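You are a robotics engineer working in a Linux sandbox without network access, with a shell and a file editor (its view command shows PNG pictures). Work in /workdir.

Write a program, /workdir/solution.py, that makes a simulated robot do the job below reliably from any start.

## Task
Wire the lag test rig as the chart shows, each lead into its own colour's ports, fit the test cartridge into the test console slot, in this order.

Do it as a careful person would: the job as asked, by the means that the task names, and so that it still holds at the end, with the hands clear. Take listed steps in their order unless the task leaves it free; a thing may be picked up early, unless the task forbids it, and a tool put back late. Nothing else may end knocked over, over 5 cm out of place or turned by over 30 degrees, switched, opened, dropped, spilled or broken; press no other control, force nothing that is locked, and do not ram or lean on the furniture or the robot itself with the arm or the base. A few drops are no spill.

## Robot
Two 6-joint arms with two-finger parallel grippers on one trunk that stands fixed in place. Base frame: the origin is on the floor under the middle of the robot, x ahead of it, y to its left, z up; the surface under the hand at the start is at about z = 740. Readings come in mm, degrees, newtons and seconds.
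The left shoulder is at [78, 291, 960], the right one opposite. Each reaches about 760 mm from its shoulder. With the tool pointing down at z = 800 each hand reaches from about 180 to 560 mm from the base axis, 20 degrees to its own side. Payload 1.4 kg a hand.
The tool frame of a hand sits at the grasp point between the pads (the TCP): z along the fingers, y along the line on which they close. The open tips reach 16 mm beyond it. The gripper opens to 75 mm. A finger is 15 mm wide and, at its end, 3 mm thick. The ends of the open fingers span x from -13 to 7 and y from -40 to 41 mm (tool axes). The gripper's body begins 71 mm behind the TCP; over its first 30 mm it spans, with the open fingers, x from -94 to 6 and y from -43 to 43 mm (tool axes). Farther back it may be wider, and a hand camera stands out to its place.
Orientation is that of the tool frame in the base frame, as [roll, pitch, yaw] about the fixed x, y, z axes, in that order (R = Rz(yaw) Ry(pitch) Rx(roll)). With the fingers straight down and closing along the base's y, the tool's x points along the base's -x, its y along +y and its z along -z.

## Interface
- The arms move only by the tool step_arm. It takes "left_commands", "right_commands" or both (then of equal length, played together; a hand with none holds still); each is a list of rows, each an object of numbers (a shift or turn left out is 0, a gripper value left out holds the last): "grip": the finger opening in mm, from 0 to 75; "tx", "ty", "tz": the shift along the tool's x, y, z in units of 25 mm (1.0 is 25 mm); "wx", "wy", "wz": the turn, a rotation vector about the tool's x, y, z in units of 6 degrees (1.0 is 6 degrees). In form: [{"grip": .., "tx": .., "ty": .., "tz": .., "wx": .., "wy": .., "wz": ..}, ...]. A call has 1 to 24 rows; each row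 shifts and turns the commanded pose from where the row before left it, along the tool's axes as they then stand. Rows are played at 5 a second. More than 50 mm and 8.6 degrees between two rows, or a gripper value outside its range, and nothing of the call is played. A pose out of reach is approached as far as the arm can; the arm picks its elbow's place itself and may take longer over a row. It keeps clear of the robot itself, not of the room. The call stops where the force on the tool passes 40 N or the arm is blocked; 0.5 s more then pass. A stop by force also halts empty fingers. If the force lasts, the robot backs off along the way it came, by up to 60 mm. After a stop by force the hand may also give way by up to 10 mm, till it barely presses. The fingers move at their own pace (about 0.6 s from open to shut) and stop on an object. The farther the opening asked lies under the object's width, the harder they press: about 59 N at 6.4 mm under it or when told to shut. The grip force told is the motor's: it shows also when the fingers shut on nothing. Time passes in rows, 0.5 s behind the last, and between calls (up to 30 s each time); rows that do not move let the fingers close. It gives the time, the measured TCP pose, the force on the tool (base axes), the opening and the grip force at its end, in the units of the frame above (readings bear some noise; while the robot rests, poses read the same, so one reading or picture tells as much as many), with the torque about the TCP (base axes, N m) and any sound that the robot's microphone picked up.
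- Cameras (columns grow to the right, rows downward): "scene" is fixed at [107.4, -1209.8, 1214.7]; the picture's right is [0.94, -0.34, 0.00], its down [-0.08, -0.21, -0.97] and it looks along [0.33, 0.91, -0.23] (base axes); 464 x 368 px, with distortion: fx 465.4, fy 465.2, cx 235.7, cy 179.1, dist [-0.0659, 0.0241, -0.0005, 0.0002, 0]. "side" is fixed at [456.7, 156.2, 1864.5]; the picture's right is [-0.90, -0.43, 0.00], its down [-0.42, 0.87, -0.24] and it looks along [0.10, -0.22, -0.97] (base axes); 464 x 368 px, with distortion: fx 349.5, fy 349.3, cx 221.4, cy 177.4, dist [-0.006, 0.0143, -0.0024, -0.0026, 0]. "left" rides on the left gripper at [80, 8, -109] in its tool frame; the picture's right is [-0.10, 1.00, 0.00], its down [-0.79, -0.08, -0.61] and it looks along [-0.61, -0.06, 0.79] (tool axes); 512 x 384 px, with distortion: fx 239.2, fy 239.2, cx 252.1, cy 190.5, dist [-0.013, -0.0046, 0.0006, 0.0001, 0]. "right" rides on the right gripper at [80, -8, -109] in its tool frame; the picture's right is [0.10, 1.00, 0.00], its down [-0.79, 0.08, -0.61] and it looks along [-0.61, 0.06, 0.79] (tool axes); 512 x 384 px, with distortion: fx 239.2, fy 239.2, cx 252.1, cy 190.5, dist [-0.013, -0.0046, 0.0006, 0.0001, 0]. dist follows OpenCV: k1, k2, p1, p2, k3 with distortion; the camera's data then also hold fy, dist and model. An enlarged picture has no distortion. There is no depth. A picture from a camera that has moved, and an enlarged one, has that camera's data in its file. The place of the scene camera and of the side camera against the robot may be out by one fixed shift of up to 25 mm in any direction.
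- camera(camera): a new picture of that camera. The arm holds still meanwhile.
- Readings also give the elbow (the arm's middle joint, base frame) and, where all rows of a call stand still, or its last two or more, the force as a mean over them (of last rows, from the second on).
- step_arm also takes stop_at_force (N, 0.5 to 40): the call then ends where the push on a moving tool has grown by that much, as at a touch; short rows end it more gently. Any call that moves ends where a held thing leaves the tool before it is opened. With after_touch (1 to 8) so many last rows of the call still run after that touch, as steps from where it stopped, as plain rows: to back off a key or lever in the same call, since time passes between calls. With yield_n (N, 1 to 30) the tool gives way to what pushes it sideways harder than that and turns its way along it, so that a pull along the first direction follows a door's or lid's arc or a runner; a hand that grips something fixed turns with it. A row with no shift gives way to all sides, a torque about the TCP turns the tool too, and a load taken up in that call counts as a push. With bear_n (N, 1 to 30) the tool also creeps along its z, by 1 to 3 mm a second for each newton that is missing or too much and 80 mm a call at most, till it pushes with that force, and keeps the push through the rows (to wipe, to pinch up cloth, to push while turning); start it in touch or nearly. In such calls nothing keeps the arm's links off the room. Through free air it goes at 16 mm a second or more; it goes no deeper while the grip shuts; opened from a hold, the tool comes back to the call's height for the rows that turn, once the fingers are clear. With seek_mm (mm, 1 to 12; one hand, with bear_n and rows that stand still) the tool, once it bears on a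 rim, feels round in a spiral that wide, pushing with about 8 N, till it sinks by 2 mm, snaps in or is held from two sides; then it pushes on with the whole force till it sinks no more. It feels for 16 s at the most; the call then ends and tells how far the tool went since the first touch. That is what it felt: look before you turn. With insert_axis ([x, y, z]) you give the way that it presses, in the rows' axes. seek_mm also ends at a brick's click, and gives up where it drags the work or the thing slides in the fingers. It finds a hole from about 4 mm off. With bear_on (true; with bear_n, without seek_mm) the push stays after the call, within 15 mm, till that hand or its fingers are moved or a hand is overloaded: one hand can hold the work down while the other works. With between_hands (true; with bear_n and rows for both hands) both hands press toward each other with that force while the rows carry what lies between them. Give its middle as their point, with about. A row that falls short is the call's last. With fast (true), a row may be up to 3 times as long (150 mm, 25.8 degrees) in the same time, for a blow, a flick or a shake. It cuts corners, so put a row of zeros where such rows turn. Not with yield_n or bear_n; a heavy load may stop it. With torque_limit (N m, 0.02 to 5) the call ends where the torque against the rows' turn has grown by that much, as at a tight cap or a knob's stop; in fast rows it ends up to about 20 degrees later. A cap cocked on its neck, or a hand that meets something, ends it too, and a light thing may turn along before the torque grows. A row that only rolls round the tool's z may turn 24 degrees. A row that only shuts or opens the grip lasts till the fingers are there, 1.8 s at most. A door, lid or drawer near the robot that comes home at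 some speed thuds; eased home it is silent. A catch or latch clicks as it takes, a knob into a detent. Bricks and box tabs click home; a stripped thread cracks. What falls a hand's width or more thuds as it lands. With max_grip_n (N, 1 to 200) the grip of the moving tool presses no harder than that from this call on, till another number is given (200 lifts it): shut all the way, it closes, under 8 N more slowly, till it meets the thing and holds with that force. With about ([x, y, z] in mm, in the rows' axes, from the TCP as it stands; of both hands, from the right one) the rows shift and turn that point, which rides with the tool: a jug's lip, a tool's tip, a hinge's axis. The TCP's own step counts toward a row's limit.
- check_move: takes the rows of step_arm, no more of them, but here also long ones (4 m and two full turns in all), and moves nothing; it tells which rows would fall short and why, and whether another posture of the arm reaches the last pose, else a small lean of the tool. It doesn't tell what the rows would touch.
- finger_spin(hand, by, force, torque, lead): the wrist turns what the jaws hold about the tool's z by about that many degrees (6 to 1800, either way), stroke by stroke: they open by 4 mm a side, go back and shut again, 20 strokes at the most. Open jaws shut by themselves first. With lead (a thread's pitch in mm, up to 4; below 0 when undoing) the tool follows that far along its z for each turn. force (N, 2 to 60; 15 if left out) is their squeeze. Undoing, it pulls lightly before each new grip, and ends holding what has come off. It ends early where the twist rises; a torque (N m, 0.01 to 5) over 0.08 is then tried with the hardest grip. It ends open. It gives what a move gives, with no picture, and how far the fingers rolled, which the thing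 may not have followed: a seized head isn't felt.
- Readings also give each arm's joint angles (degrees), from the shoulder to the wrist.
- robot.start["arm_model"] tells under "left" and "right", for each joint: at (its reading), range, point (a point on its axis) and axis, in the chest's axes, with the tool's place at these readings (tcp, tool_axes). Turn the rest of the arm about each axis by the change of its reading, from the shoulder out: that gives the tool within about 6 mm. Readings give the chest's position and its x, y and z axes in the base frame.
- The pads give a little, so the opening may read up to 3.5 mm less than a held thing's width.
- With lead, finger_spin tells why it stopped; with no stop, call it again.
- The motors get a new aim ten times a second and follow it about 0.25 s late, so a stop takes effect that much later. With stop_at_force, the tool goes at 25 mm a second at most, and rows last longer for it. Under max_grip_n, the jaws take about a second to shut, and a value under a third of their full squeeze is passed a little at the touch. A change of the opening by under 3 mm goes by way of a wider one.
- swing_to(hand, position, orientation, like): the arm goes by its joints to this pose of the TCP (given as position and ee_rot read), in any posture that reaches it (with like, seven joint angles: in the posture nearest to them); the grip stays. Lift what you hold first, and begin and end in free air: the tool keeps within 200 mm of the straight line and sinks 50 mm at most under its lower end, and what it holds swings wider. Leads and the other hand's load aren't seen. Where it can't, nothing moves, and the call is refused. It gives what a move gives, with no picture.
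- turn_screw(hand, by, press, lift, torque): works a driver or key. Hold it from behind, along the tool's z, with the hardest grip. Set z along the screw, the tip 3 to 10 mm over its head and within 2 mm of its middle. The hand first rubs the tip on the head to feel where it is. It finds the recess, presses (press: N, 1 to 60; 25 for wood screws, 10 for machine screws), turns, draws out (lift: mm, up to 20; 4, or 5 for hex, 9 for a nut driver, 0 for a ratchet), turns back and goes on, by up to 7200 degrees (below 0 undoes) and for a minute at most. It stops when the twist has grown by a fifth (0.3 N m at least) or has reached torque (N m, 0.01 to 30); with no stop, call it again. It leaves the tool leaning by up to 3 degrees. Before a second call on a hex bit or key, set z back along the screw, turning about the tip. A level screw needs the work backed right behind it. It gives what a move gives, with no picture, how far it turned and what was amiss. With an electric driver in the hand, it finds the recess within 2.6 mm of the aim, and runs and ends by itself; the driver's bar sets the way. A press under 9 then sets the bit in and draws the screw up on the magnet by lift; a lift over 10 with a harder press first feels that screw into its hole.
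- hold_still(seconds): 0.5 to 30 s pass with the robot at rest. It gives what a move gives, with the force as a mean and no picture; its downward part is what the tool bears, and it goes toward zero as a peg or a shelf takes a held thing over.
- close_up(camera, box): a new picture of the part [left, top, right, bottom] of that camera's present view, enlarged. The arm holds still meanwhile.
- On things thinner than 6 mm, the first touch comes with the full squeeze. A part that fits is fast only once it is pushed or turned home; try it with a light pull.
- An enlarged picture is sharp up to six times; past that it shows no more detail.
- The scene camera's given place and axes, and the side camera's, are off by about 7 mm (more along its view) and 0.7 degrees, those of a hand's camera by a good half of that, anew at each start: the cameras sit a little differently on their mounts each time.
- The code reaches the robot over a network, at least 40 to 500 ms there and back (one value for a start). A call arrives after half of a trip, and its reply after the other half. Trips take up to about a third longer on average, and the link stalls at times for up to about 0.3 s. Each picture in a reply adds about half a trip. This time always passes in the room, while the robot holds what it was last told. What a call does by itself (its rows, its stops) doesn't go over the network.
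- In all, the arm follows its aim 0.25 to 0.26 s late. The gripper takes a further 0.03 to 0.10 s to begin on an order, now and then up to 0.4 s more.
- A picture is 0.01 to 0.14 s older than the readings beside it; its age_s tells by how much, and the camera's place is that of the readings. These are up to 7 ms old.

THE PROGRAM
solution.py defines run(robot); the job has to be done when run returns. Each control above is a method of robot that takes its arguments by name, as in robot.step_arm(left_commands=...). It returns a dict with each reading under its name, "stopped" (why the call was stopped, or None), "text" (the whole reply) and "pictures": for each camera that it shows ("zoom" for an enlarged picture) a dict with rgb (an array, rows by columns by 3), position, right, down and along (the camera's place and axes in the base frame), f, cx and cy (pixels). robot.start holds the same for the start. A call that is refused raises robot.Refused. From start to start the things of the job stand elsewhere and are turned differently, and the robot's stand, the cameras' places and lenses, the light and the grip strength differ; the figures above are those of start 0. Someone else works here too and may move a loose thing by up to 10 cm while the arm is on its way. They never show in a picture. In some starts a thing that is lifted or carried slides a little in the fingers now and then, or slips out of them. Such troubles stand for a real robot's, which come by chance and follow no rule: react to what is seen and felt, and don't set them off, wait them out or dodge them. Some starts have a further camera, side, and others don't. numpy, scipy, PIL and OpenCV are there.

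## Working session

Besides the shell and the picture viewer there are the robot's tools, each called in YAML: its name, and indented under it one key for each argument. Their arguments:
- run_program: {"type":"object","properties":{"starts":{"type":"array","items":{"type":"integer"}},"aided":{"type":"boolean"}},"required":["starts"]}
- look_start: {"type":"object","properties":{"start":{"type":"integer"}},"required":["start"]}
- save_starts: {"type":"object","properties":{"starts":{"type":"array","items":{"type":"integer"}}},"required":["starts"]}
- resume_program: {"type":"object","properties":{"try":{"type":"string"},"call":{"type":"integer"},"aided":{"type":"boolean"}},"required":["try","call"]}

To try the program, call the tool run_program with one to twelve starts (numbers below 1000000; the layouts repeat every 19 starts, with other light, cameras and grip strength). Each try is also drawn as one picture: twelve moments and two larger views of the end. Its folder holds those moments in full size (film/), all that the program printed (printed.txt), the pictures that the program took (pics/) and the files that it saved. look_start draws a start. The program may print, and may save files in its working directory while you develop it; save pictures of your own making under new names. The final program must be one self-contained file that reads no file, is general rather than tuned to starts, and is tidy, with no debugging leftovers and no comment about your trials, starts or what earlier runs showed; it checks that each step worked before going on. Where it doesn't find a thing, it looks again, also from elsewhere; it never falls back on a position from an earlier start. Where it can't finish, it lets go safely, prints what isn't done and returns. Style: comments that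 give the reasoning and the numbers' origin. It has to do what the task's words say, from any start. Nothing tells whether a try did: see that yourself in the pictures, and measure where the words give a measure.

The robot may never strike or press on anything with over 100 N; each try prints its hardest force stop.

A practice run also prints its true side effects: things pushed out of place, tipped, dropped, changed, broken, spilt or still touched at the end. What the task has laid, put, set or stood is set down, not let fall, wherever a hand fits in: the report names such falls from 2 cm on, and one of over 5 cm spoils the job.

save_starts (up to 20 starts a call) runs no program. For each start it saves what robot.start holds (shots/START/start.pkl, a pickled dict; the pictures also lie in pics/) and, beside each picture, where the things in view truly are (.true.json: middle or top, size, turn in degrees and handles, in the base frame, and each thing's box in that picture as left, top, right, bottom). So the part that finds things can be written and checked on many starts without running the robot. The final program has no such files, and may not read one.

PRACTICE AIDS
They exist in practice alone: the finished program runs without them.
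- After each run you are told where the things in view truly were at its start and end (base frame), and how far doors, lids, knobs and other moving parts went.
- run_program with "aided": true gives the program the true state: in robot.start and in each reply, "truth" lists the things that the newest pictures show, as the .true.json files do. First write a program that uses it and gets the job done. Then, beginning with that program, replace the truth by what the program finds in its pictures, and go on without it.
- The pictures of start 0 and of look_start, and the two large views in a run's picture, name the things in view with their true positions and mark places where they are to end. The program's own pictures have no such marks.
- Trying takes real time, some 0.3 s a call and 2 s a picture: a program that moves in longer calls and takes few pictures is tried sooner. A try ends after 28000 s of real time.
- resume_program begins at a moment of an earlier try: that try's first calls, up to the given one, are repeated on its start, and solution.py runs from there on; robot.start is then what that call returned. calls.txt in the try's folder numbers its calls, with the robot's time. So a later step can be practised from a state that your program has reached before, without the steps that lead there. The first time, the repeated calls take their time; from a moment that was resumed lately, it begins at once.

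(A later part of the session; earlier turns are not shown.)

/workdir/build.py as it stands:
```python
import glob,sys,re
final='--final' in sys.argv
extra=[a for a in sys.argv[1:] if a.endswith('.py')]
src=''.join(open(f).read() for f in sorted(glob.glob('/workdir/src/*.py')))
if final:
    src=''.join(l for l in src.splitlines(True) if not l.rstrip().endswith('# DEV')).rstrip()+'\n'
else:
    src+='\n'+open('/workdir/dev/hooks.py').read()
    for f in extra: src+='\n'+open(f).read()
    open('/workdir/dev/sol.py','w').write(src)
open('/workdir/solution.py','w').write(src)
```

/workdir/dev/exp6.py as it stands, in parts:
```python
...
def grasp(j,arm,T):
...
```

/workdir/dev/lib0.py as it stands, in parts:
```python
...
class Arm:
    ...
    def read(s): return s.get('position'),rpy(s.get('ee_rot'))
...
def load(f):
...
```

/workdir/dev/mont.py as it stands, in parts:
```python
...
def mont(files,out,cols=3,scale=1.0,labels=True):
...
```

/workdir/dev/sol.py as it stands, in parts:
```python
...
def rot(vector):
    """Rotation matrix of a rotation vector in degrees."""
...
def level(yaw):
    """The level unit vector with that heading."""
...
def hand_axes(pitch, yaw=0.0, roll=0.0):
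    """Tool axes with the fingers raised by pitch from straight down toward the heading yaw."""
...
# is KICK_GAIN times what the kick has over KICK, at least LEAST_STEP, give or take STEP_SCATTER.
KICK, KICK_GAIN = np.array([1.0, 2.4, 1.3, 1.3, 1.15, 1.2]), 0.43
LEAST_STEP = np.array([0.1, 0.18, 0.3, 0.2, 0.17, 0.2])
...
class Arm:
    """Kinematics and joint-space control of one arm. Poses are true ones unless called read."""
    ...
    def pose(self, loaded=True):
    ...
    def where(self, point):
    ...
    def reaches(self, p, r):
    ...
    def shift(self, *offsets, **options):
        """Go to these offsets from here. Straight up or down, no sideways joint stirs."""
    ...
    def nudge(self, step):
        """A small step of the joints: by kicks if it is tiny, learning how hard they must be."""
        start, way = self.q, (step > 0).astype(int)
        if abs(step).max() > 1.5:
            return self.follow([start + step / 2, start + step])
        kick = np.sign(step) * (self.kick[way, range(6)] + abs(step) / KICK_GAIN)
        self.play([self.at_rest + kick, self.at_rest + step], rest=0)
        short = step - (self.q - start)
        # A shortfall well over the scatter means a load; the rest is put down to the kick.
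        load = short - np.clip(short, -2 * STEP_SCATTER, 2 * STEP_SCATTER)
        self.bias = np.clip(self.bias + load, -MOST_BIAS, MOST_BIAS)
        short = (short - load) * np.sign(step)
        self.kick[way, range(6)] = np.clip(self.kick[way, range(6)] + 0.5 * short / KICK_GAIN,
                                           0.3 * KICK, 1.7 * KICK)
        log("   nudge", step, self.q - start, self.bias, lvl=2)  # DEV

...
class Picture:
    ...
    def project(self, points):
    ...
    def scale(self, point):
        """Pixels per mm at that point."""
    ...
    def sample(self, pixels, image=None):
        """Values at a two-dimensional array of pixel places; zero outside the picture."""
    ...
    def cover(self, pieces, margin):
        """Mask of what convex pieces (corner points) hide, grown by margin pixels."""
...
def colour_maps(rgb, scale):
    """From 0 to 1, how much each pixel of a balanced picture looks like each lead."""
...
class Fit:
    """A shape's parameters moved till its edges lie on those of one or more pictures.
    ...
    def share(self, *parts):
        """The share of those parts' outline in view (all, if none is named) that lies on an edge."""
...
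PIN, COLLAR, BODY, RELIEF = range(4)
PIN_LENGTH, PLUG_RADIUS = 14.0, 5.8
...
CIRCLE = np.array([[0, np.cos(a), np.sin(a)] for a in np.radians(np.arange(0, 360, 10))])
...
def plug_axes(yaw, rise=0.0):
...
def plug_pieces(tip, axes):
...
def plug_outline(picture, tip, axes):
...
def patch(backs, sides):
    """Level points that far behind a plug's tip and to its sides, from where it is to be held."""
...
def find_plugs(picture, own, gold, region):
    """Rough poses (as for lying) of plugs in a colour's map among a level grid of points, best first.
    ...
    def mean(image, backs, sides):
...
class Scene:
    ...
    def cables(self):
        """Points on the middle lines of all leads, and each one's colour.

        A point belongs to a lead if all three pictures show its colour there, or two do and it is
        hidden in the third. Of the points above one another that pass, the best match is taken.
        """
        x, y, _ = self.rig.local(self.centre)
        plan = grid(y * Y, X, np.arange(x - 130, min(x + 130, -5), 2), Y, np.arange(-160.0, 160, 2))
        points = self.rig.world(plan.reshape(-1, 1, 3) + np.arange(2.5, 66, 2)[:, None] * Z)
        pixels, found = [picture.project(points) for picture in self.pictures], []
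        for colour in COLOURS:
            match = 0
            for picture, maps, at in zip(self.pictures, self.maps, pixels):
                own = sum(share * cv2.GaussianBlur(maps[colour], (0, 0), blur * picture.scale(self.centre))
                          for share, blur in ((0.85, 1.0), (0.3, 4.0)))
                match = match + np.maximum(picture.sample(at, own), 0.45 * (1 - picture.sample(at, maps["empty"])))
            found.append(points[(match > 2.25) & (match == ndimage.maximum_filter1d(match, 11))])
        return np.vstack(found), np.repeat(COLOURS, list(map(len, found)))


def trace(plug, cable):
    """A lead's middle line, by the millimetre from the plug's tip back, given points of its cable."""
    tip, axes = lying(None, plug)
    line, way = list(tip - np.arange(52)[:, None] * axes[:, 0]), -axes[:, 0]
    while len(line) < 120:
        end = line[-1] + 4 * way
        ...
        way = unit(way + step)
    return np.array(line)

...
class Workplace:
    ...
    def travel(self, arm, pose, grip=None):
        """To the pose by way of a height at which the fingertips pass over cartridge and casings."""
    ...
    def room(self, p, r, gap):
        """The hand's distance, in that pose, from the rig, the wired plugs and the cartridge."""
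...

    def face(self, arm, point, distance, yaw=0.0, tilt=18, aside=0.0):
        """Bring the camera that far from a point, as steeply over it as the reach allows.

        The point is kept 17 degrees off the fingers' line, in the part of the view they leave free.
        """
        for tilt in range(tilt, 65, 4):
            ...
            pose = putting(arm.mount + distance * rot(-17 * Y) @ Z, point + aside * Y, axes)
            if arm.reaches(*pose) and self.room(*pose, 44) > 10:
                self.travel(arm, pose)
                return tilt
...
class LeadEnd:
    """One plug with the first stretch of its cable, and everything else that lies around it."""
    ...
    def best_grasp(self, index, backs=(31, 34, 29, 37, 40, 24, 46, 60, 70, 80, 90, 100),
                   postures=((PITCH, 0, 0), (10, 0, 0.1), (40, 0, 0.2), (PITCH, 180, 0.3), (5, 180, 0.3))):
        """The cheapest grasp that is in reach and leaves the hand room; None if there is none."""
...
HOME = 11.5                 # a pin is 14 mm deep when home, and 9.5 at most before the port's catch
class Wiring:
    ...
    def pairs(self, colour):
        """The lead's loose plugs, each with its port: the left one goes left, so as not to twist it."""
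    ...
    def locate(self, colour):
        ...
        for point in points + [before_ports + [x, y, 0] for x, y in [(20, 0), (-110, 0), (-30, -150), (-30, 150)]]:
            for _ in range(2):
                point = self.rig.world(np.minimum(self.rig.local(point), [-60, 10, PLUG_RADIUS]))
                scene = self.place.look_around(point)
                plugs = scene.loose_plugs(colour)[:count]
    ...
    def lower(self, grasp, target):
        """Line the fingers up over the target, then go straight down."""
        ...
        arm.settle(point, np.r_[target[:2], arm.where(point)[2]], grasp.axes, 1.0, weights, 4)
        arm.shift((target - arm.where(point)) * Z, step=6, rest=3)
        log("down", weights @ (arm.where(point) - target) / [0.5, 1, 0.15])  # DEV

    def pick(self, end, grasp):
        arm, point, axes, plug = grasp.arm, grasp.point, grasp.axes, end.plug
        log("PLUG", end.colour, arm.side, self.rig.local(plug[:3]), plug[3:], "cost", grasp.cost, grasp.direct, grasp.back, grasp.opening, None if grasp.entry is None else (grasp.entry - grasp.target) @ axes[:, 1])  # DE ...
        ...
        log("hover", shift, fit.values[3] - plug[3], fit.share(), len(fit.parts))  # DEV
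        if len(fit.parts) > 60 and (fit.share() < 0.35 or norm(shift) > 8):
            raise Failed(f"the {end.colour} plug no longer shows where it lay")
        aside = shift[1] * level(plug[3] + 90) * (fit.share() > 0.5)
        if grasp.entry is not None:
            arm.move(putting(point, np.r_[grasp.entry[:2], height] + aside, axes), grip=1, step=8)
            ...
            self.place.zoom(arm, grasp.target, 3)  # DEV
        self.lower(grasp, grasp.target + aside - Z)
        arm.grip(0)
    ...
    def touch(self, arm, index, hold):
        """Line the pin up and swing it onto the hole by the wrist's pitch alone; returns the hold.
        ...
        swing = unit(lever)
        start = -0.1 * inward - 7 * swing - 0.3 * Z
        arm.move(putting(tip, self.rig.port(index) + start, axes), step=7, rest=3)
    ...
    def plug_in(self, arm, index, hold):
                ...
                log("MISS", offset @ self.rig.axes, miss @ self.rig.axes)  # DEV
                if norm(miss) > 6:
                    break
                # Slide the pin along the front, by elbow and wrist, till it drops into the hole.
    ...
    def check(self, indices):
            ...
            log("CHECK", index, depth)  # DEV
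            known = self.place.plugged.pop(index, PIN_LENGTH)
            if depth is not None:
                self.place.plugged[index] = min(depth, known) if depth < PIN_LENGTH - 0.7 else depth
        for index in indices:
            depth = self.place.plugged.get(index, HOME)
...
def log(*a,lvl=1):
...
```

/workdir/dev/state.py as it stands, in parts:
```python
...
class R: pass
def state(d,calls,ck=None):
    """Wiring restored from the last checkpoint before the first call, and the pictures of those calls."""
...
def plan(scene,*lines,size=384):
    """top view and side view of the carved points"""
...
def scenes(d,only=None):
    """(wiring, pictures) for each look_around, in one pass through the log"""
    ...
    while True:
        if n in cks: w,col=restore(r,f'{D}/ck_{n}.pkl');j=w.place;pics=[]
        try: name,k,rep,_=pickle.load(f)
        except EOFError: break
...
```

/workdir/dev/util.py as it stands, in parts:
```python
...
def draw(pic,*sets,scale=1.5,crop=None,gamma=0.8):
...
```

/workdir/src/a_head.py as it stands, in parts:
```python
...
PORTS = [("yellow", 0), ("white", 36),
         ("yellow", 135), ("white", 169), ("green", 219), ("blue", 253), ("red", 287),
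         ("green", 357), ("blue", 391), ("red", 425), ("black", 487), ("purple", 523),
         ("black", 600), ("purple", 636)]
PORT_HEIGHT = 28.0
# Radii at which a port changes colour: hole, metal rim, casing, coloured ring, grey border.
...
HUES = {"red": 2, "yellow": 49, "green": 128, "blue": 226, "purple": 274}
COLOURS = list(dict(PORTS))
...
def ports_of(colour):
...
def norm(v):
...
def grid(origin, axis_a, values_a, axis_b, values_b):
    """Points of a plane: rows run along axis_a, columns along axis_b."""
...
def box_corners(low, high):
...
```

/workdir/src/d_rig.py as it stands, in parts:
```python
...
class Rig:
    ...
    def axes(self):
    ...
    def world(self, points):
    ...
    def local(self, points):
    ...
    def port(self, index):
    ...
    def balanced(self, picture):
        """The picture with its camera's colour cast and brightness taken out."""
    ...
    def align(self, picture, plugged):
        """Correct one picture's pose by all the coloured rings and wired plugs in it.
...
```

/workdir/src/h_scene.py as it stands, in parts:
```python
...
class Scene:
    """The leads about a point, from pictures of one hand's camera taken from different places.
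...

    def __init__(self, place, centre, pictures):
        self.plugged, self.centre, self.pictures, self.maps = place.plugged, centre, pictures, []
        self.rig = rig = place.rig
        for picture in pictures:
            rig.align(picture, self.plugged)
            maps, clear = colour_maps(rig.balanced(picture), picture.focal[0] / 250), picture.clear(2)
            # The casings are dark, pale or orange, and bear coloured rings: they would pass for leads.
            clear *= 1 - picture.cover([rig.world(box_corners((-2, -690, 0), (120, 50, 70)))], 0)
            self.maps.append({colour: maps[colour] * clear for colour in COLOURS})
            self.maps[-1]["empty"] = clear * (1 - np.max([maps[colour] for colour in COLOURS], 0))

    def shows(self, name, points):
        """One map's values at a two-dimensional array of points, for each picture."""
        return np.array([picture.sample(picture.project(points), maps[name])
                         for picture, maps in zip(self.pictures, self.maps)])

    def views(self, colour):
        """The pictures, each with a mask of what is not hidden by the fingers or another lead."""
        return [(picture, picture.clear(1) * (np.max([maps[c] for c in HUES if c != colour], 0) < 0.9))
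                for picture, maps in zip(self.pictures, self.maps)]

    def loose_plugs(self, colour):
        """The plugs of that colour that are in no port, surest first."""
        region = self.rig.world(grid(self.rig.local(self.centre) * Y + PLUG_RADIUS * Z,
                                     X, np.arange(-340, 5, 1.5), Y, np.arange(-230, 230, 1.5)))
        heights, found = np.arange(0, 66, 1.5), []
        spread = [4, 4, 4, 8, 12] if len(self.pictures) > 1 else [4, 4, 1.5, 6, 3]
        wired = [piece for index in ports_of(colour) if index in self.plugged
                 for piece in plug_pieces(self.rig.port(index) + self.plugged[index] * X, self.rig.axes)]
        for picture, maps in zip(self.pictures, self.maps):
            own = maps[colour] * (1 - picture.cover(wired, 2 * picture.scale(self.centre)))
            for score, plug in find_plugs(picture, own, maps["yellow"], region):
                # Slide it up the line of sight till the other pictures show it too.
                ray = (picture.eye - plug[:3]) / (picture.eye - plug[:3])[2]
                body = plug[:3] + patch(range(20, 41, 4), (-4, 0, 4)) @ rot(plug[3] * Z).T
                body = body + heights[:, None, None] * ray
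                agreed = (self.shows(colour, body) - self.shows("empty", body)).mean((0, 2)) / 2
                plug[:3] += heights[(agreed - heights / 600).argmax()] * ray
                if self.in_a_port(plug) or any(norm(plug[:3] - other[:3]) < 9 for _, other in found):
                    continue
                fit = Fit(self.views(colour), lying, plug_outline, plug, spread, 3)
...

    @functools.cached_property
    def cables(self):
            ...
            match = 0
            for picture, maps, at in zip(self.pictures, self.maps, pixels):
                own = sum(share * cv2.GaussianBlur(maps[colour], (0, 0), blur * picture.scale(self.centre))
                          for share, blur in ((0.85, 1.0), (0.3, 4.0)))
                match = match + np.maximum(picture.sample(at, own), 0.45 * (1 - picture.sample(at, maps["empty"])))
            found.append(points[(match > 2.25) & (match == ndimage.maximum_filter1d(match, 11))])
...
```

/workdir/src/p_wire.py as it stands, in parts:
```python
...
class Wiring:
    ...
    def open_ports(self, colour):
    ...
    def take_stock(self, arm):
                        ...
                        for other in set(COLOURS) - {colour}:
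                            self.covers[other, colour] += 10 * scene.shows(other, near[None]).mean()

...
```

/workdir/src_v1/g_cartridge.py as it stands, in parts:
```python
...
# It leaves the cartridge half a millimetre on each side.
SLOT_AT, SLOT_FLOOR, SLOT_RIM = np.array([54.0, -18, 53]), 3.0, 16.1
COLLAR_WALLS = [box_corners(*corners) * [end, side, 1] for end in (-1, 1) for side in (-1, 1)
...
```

View /workdir/tmp/a.png

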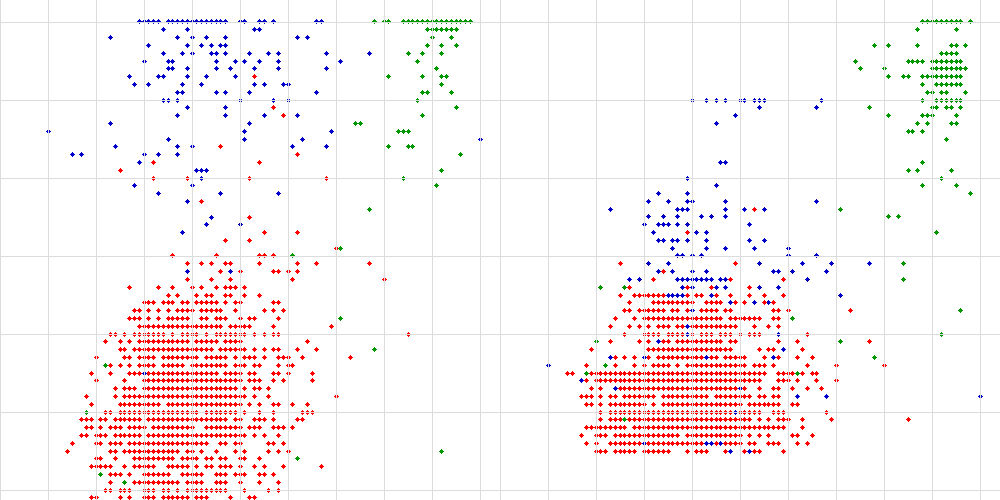

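```bash
cd /workdir && python3 - <<'E'
p='src/h_scene.py'; s=open(p).read()
a=s.index("    def __init__"); b=s.index("    @functools.cached_property")
s=s[:a]+'''    def __init__(self, place, centre, pictures):
        self.plugged, self.centre, self.pictures = place.plugged, centre, pictures
        self.rig = rig = place.rig
        self.maps, self.bare = [], []           # by picture and colour: where it is, and surely is not
        rings = [rig.port(index) + 10 * CIRCLE for index in range(len(PORTS))]
        for picture in pictures:
            rig.align(picture, self.plugged)
            maps, clear = colour_maps(rig.balanced(picture), picture.focal[0] / 250), picture.clear(2)
            # The rings would pass for leads, and so would the dark or pale fronts for black or white.
            tops, fronts = (1 - picture.cover(rings + [rig.world(box_corners((-2, -690, z), (200, 50, 70)))], 0)
                            for z in (48, 0))
            seen = {colour: clear * (tops if colour in HUES else fronts) for colour in COLOURS}
            self.maps.append({colour: maps[colour] * seen[colour] for colour in COLOURS})
            free = 1 - np.max(list(self.maps[-1].values()), 0)
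            self.bare.append({colour: free * seen[colour] for colour in COLOURS})

    def shows(self, colour, points):
        """For a two-dimensional array of points: 1 where all pictures show that colour, -1 where none can."""
        return np.mean([picture.sample(picture.project(points), maps[colour] - bare[colour])
                        for picture, maps, bare in zip(self.pictures, self.maps, self.bare)], 0)

    def views(self, colour):
        """The pictures, each with a mask of what is not hidden by the fingers or another lead."""
        return [(picture, picture.clear(1) * (np.max([maps[c] for c in HUES if c != colour], 0) < 0.9))
                for picture, maps in zip(self.pictures, self.maps)]

    def loose_plugs(self, colour):
        """The plugs of that colour that are in no port, surest first."""
        rig, heights, found = self.rig, np.arange(0, 66, 1.5), []
        along = rig.local(self.centre)[1] + np.arange(-230, 230, 1.5)
        region = rig.world(grid(PLUG_RADIUS * Z, X, np.arange(-340, 30, 1.5), Y, along[along > -PORTS[-1][1] - 150]))
        spread = [4, 4, 4, 8, 12] if len(self.pictures) > 1 else [4, 4, 1.5, 6, 3]
        wired = [piece for index in ports_of(colour) if index in self.plugged
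                 for piece in plug_pieces(rig.port(index) + self.plugged[index] * X, rig.axes)]

        def body(plug):
            return plug[:3] + patch(range(20, 41, 4), (-4, 0, 4)) @ plug_axes(*plug[3:]).T

        for picture, maps in zip(self.pictures, self.maps):
            own = maps[colour] * (1 - picture.cover(wired, 2 * picture.scale(self.centre)))
            for score, plug in find_plugs(picture, own, maps["yellow"], region):
                # Slide it up the line of sight till the other pictures show it too.
                ray = (picture.eye - plug[:3]) / (picture.eye - plug[:3])[2]
                agreed = self.shows(colour, body(plug) + heights[:, None, None] * ray).mean(1)
                plug[:3] += heights[(agreed - heights / 300).argmax()] * ray
                if agreed.max() > 0.2 and all(sure < 2.2 or norm(plug[:3] - other[:3]) > 9 for sure, other in found):
                    fit = Fit(self.views(colour), lying, plug_outline, plug, spread, 3)
                    score += fit.share() + self.shows(colour, body(fit.values)[None]).mean() / 2
                    log("  plug", colour, rig.local(fit.values[:3]), fit.values[3:], score, fit.share(), lvl=2)  # DEV
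                    # Plugs score 2.4, or 1.8 under other leads; bundles of cable 1.6 at most.
                    if score > 1.7 and fit.share() > 0.55 and not self.in_a_port(fit.values):
                        found.append((score, fit.values))
        plugs = [plug for _, plug in sorted(found, key=lambda item: -item[0])]
        return [plug for k, plug in enumerate(plugs)
                if all(norm((plug[:3] - other[:3]) @ plug_axes(*other[3:]) / [30, 9, 15]) > 1 for other in plugs[:k])]

    def in_a_port(self, plug):
        return any(norm((plug[:3] - self.rig.port(index) + 20 * X) / [12, 4, 5]) < 1 for index in range(len(PORTS)))

    def depth_in(self, index):
        """How deep a plug's pin is in that port; None if no plug of its colour shows there."""
        def place(_, values):
            return self.rig.port(index) + self.rig.axes @ values, self.rig.axes

        def edges(picture, tip, axes):
            points, normals, parts = plug_outline(picture, tip, axes)
            return points[parts >= BODY], normals[parts >= BODY], parts[parts >= BODY]

        colour = PORTS[index][0]
        fit = max((Fit(self.views(colour), place, edges, [depth, 0, 0], [4, 0.7, 0.5], 2.5)
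                   for depth in (PIN_LENGTH, 10, 6)), key=Fit.share)
        rear = self.rig.port(index) + grid(fit.values, -X, np.arange(30.0, 51), Y, np.array([-1.5, 1.5]))
        log("  port", index, fit.values, fit.share(), self.shows(colour, rear).mean(), lvl=2)  # DEV
        return fit.values[0] if fit.share() + self.shows(colour, rear).mean() / 2 > 0.85 else None

'''+s[b:]
s=s.replace('''for picture, maps, at in zip(self.pictures, self.maps, pixels):''','''for picture, maps, bare, at in zip(self.pictures, self.maps, self.bare, pixels):''').replace('maps["empty"]','bare[colour]')
open(p,'w').write(s)
p='src/a_head.py'; s=open(p).read()
s=s.replace("PORT_HEIGHT = 28.0","PORT_HEIGHT = 29.5"); open(p,'w').write(s)
p='src/g_cartridge.py'; s=open(p).read()
s=s.replace("[54.0, -18, 53]","[54.0, -18, 54.5]"); open(p,'w').write(s)
p='src/p_wire.py'; s=open(p).read()
s=s.replace("10 * scene.shows(other, near[None]).mean()","10 * (scene.shows(other, near[None]) > 0.3).mean()"); open(p,'w').write(s)
p='dev/state.py'; s=open(p).read()
s=s.replace("j=w.place;pics=[]\n","j=w.place;pics=[];w.rig.pose[2]-=1.5*(d<'016')\n")
s+='''def centre(p,rig):
    ray=p.axes@np.r_[(p.size/2-p.centre)/p.focal,1];return p.eye+ray*(rig.bench+6-p.eye[2])/ray[2]
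'''
open(p,'w').write(s)
E
python3 build.py; cd dev; cat > t20.py <<'E'
from state import *
ims=[]
for d,n in zip(sys.argv[1::2],sys.argv[2::2]):
  for w,col,pics in scenes(d,[int(n)]):
    j,rig=w.place,w.rig;s=Scene(j,centre(pics[0],rig),pics);L=[]
    for pl in s.loose_plugs(col)[:len(w.open_ports(col))]:
        e=LeadEnd(j,s,col,pl);g=e.best_grasp(w.open_ports(col)[0]);L.append(e.line);print(d,n,rig.local(pl[:3]),pl[3:],g and (round(g.cost,2),g.back,g.direct,g.opening))
    ims+=[draw(pics[0],scale=1),draw(pics[2],scale=1),plan(s,*L)]
mont(ims,'/workdir/tmp/a.png',3,1)
E
python3 t20.py 015_start9 676 015_start15 445 015_start0 499
```

```text
015_start9 676 [-132.68 -300.14    7.3 ] [ 8.25 -1.01] (np.float64(4.19), 60, False, np.float64(10.7))
015_start15 445 [ -78.79 -293.86    6.28] [16.7  -0.22] (np.float64(1.15), 37, True, np.float64(19.6))
015_start0 499 [-113.26 -359.59    6.66] [-29.3   -4.44] (np.float64(3.05), 29, True, np.float64(19.6))
```

View /workdir/tmp/a.png

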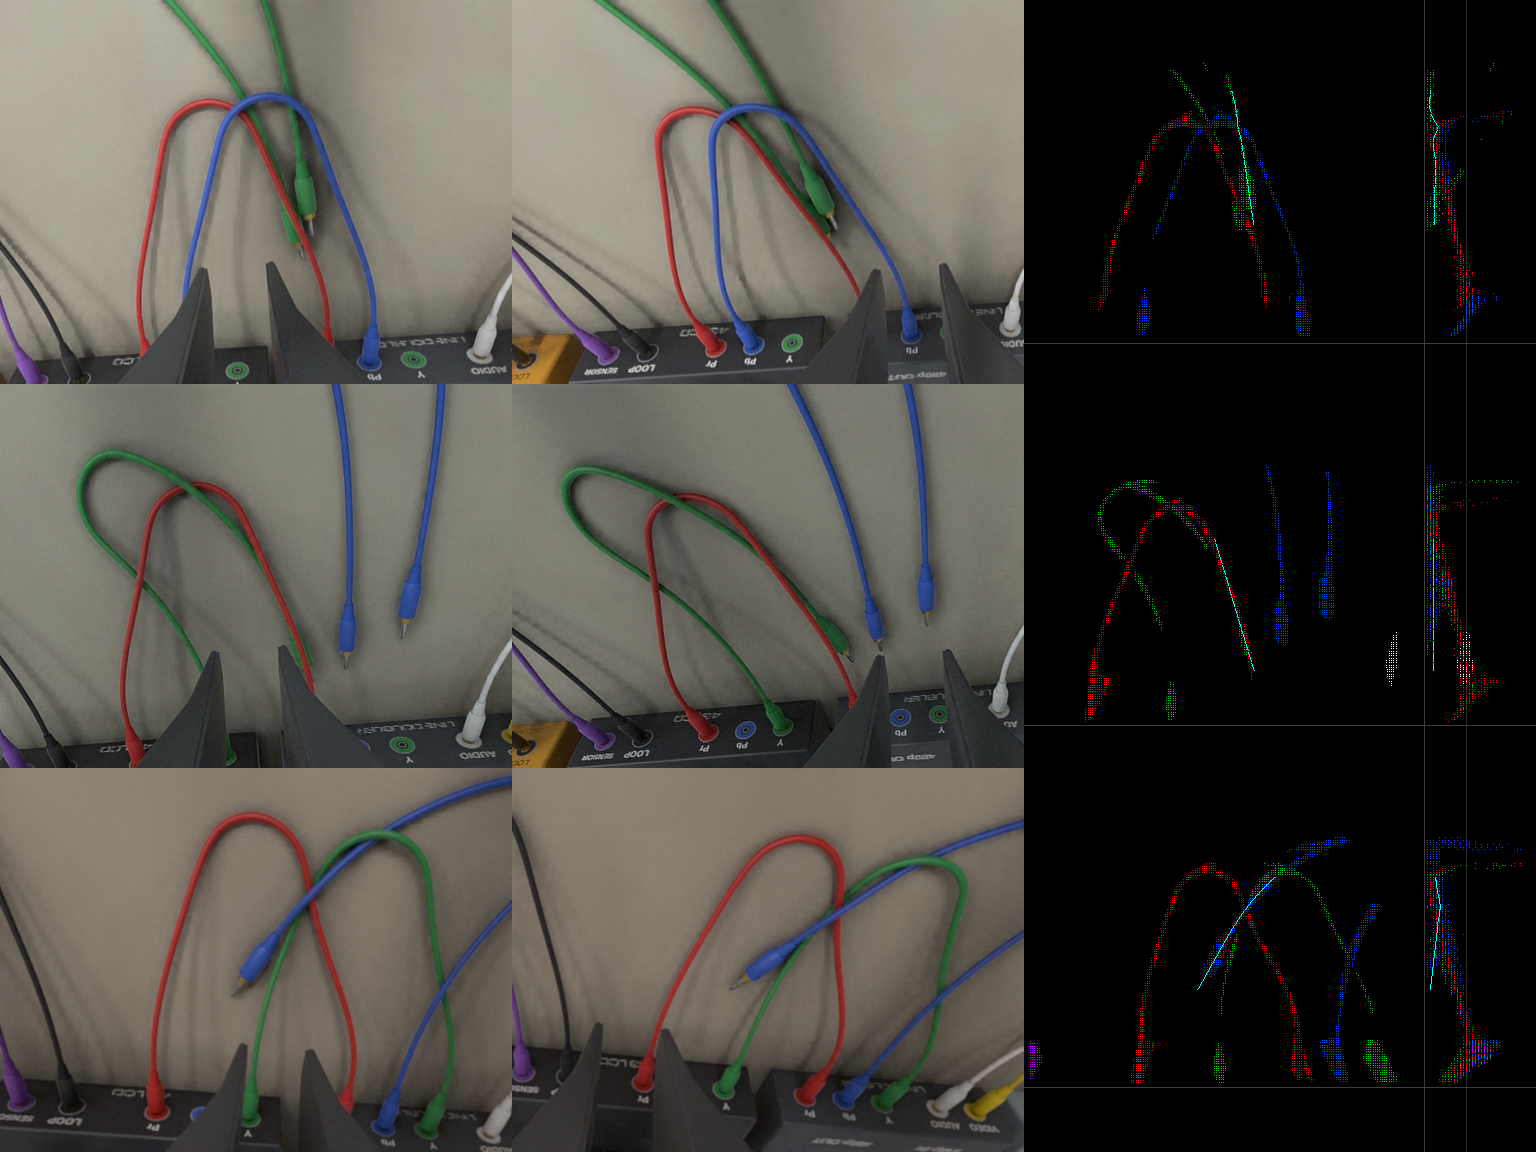

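```bash
cd /workdir && cat > ed.py <<'E'
def sub(p,*pairs):
    p='/workdir/src/'+p+'.py';s=open(p).read()
    for a,b in zip(pairs[::2],pairs[1::2]):
        if isinstance(a,tuple):
            i=s.index(a[0]);j=s.index(a[1],i+1) if a[1] else len(s);s=s[:i]+b+s[j:]
        else:
            assert s.count(a)==1,(s.count(a),a);s=s.replace(a,b)
    open(p,'w').write(s)
E
python3 - <<'E'
from ed import sub
sub('h_scene',('''        """Points on the middle lines''','def trace'),'''        """Points on all leads but for the wired plugs, and each one's colour.

        A point belongs to a lead if all three pictures show its colour there, or two do and it is
        hidden in the third. On each of the first picture's lines of sight the best match is taken.
        """
        x, y, _ = self.rig.local(self.centre)
        plan = grid(y * Y, X, np.arange(x - 130, min(x + 140, 0), 2), Y, np.arange(-160.0, 160, 2))
        feet, heights, eye = self.rig.world(plan.reshape(-1, 1, 3)), np.arange(1.5, 66, 1.5), self.pictures[0].eye
        points = feet + heights[:, None] * (eye - feet) / (eye[2] - self.rig.bench)
        pixels, found = [picture.project(points) for picture in self.pictures], []
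        for colour in COLOURS:
            match = -heights / 300              # in doubt, a cable lies low
            for picture, maps, bare, at in zip(self.pictures, self.maps, self.bare, pixels):
                own = sum(share * cv2.GaussianBlur(maps[colour], (0, 0), blur * picture.scale(self.centre))
                          for share, blur in ((0.85, 1.0), (0.3, 4.0)))
                match = match + np.maximum(picture.sample(at, own), 0.45 * (1 - picture.sample(at, bare[colour])))
            best = points[range(len(points)), match.argmax(1)][match.max(1) > 2.1]
            for index in set(ports_of(colour)) & set(self.plugged):
                best = best[np.any(abs(best - self.rig.port(index))[:, :2] > [40, 14], axis=1)]
            found.append(best)
        return np.vstack(found), np.repeat(COLOURS, list(map(len, found)))


''')
sub('m_job','tilt=18, aside=0.0):','tilt=18, aside=0.0):',
'''        The point is kept 17 degrees off the fingers' line, in the part of the view they leave free.
''','''        The point is kept 17 degrees off the tool's z, in the part of the view above the fingertips.
        What lies beyond it shows between the wide open fingers, or from aside past the shut ones.
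''','''self.room(*pose, 44) > 10:
                self.travel(arm, pose)''','''self.room(*pose, 75) > 10:
                self.travel(arm, pose, grip=75 if abs(aside) < 50 else 4)''')
sub('b_arm','KICK, KICK_GAIN = np.array([1.0, 2.4, 1.3, 1.3, 1.15, 1.2]), 0.43','''KICK = np.array([1.0, 2.4, 1.65, 1.35, 1.15, 1.15])
KICK_GAIN = np.array([0.6, 0.5, 0.75, 0.52, 0.53, 0.55])''',
'self.kick[way, range(6)] + 0.5 * short / KICK_GAIN,\n                                           0.3 * KICK','self.kick[way, range(6)] + 0.6 * short / KICK_GAIN,\n                                           0.6 * KICK')
sub('p_wire','''        arm.shift((target - arm.where(point)) * Z, step=6, rest=3)
''','''        arm.shift((target - arm.where(point)) * Z, step=6, rest=3)
        if (arm.where(point) - target)[2] > 3:  # the soft wrist gives way to a mere brush with a cable
            log("short", weights @ (arm.where(point) - target) / [0.5, 1, 0.15])  # DEV
            arm.shift(target - arm.where(point), step=2, rest=3)
''',
'''(fit.share() < 0.35 or norm(shift) > 8)''','''(fit.share() < 0.45 or norm(shift) > 9)''',
'''        aside = shift[1] * level(plug[3] + 90) * (fit.share() > 0.5)
''','''        aside = (fit.values[:3] - plug[:3]) * (fit.share() > 0.55)
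        # Too low a grasp does no harm; from too high a one the round body slips out.
        aside[2] = max(aside[2] - 1.5, self.rig.bench + PLUG_RADIUS - grasp.target[2])
''',
"self.lower(grasp, grasp.target + aside - Z)","self.lower(grasp, grasp.target + aside - 0.5 * Z)",
"7 * swing - 0.3 * Z","7 * swing + 0.3 * Z",
'''        for _ in range(2):
            hold = self.touch(arm, index, hold)
            for _ in range(4):''','''        for _ in range(5):
            hold = self.touch(arm, index, hold)
            for _ in range(3):''',
'''                if norm(miss) > 6:
''','''                if norm(miss) > 3:              # outside the raised rim, over which it won't slide
''',
'''            known = self.place.plugged.pop(index, PIN_LENGTH)
            if depth is not None:
                self.place.plugged[index] = min(depth, known) if depth < PIN_LENGTH - 0.7 else depth
''','''            # The pictures give the depth to a millimetre; in doubt it counts whether the port snapped.
            limit = HOME - 1 if self.place.plugged.pop(index, 0) > HOME else HOME + 1
            if depth is not None:
                self.place.plugged[index] = PIN_LENGTH if depth > limit else min(depth, HOME - 1)
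''')
E
python3 build.py; cd dev; python3 t20.py 015_start9 676 015_start15 445 015_start0 499 015_start15 581 015_start3 433 015_start9 490 >/dev/null; python3 -c "
import cv2,numpy as np
im=cv2.imread('../tmp/a.png')[:,1024:];cv2.imwrite('../tmp/a.png',np.vstack([np.hstack([im[384*k:384*k+384] for k in r]) for r in((0,1,2),(3,4,5))]))"; ls ../shots/1/pics
```

```text
000_left.json
000_left.png
000_left.true.json
000_right.json
000_right.png
000_right.true.json
000_scene.json
000_scene.png
000_scene.true.json
000_side.json
000_side.png
000_side.true.json
```

View /workdir/tmp/a.png

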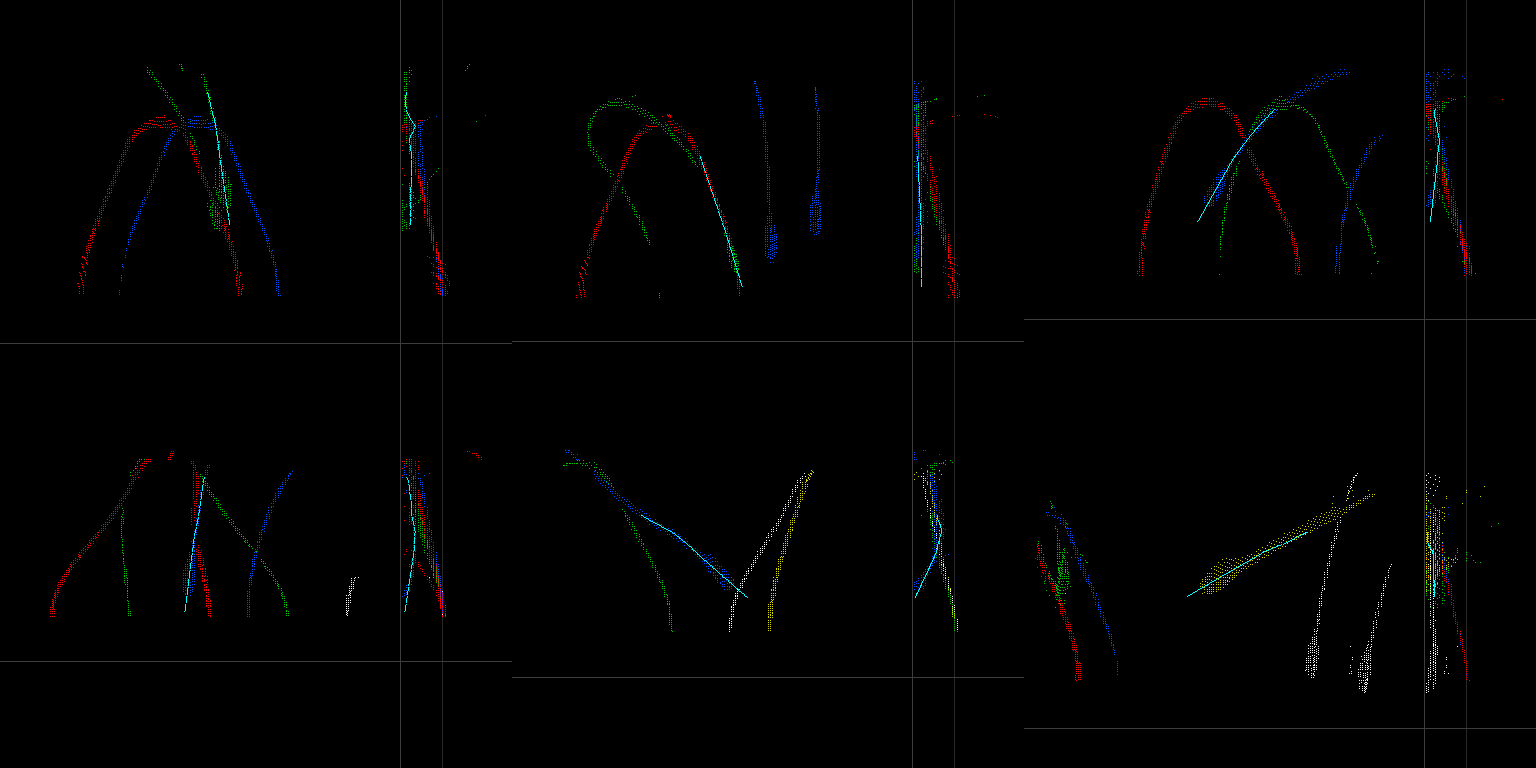

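```bash
cd /workdir && python3 -c "
import cv2,numpy as np
ims=[]
for s in (1,2,4,5,8,18):
    im=cv2.imread(f'shots/{s}/pics/000_side.png') if False else cv2.imread(f'shots/{s}/pics/000_left.png')
    im=cv2.resize((255*(im[:230,205:]/255)**.75).astype(np.uint8),(512,384),interpolation=cv2.INTER_CUBIC);cv2.putText(im,str(s),(3,14),0,.5,(0,255,255));ims.append(im)
cv2.imwrite('tmp/a.png',np.vstack([np.hstack(ims[:3]),np.hstack(ims[3:])]))"; grep -h "cartridge" runs/015*/log.txt; ls runs dev
```

```text
[44] cartridge [-159.62   20.5    -0.06] -20.12 0.89 0.98
[44] cartridge [-93.51  39.89  -0.08] 16.38 0.74 0.97
[44] cartridge [-151.46   48.62    0.11] -22.59 0.82 0.98
[44] cartridge [-98.33  43.5   -0.08] -2.11 0.78 0.94
dev:
__pycache__
blk.py
exp1.py
exp2.py
exp3.py
exp4.py
exp5.py
exp6.py
fitkin.py
hooks.py
jam.py
kin.py
lag.py
lag2.py
lead.py
lib0.py
lim.py
mk80.py
mont.py
recal.py
replay.py
sfm.py
show.py
sol.py
state.py
t1.py
t10.py
t11.py
t12.py
t13.py
t14.py
t15.py
t16.py
t17.py
t18.py
t19.py
t2.py
t20.py
t3.py
t4.py
t5.py
t6.py
t7.py
t8.py
t9.py
t_start.py
test_cal.py
tune_cart.py
tune_cart2.py
tune_finger.py
tune_plug.py
tune_plug2.py
util.py

runs:
002_start0
003_start0
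004_start0
004_start11
004_start8
005_start0
006_start0
007_start0
007_start11
007_start16
007_start8
008_start1
008_start12
008_start15
008_start18
008_start2
008_start7
009_start0
009_start3
010_start0
010_start3
011_start0
011_start3
012_start0
013_start0
013_start3
013_start9
014_start0
014_start15
014_start3
014_start9
015_start0
015_start15
015_start3
015_start9
```

View /workdir/tmp/a.png

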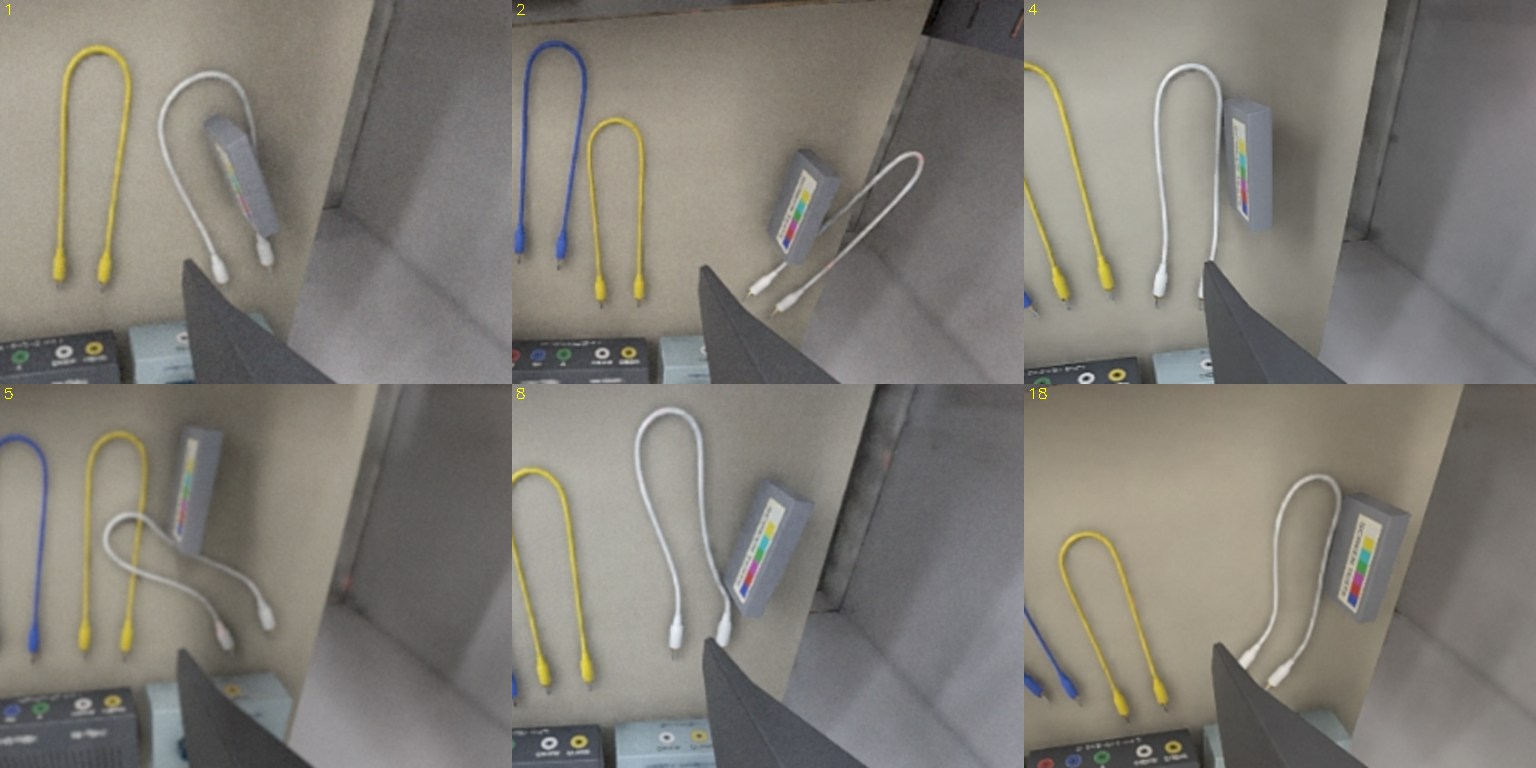

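```bash
cd /workdir/dev && grep -h "^\[.*errors" ../runs/0{08,15}*/log.txt | awk -F'[][]' '{print $6}' | awk 'NR%2==0' ; cat > t21.py <<'E'
from state import *
r=R();r.start=pickle.load(open('../runs/015_start0/log.pkl','rb'))[2];a=Arm(r,'left');print(a.low,a.high)
for x,y in((610,270),(610,320),(610,370),(560,370)):
    for yaw in(-90,90):
        row=[]
        for pitch in(-15,0,15,30,45,60):
            best=None
            for lean in range(0,25):
                ax=rot(-lean*Y)@hand_axes(pitch,yaw);foot=np.array([x+4,y,815.]);tcp=foot+rot(-lean*Y)@(55*Z)
                if a.reaches(tcp,ax): best=lean;break
            row.append(best)
        print(x,y,yaw,row)
for x in(200,250,300):
    for y in(290,390):print(x,y,[yaw for yaw in range(-180,180,30) if a.reaches(np.array([x,y,795.]),hand_axes(0,yaw))])
E
python3 t21.py
```

```text
555.7  290.35 738.31   0.2 
556.57 387.03 737.73   0.3 
552.19 338.16 736.73   0.25
556.67 334.09 737.1   -0.27
[-146.  -86.   18.  -86.    4. -116.] [171. 116. 173.  86. 176. 116.]
610 270 -90 [11, 9, 8, 8, 10, 15]
610 270 90 [9, 8, 9, 10, 14, None]
610 320 -90 [9, 8, 9, 10, 13, None]
610 320 90 [11, 9, 8, 9, 11, 16]
610 370 -90 [8, 8, 10, 13, 18, None]
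610 370 90 [14, 11, 9, 8, 8, 11]
560 370 -90 [0, 0, 2, 5, None, None]
560 370 90 [4, 2, 0, 0, 0, 1]
200 290 [-120, -90, -60, -30, 0, 30, 60, 90, 120]
200 390 [-90, -60, -30, 0, 30, 60, 90, 120, 150]
250 290 [-120, -90, -60, -30, 0, 30, 60, 90, 120]
250 390 [-90, -60, -30, 0, 30, 60, 90, 120, 150]
300 290 [-120, -90, -60, -30, 0, 30, 60, 90, 120]
300 390 [-90, -60, -30, 0, 30, 60, 90, 120]
```

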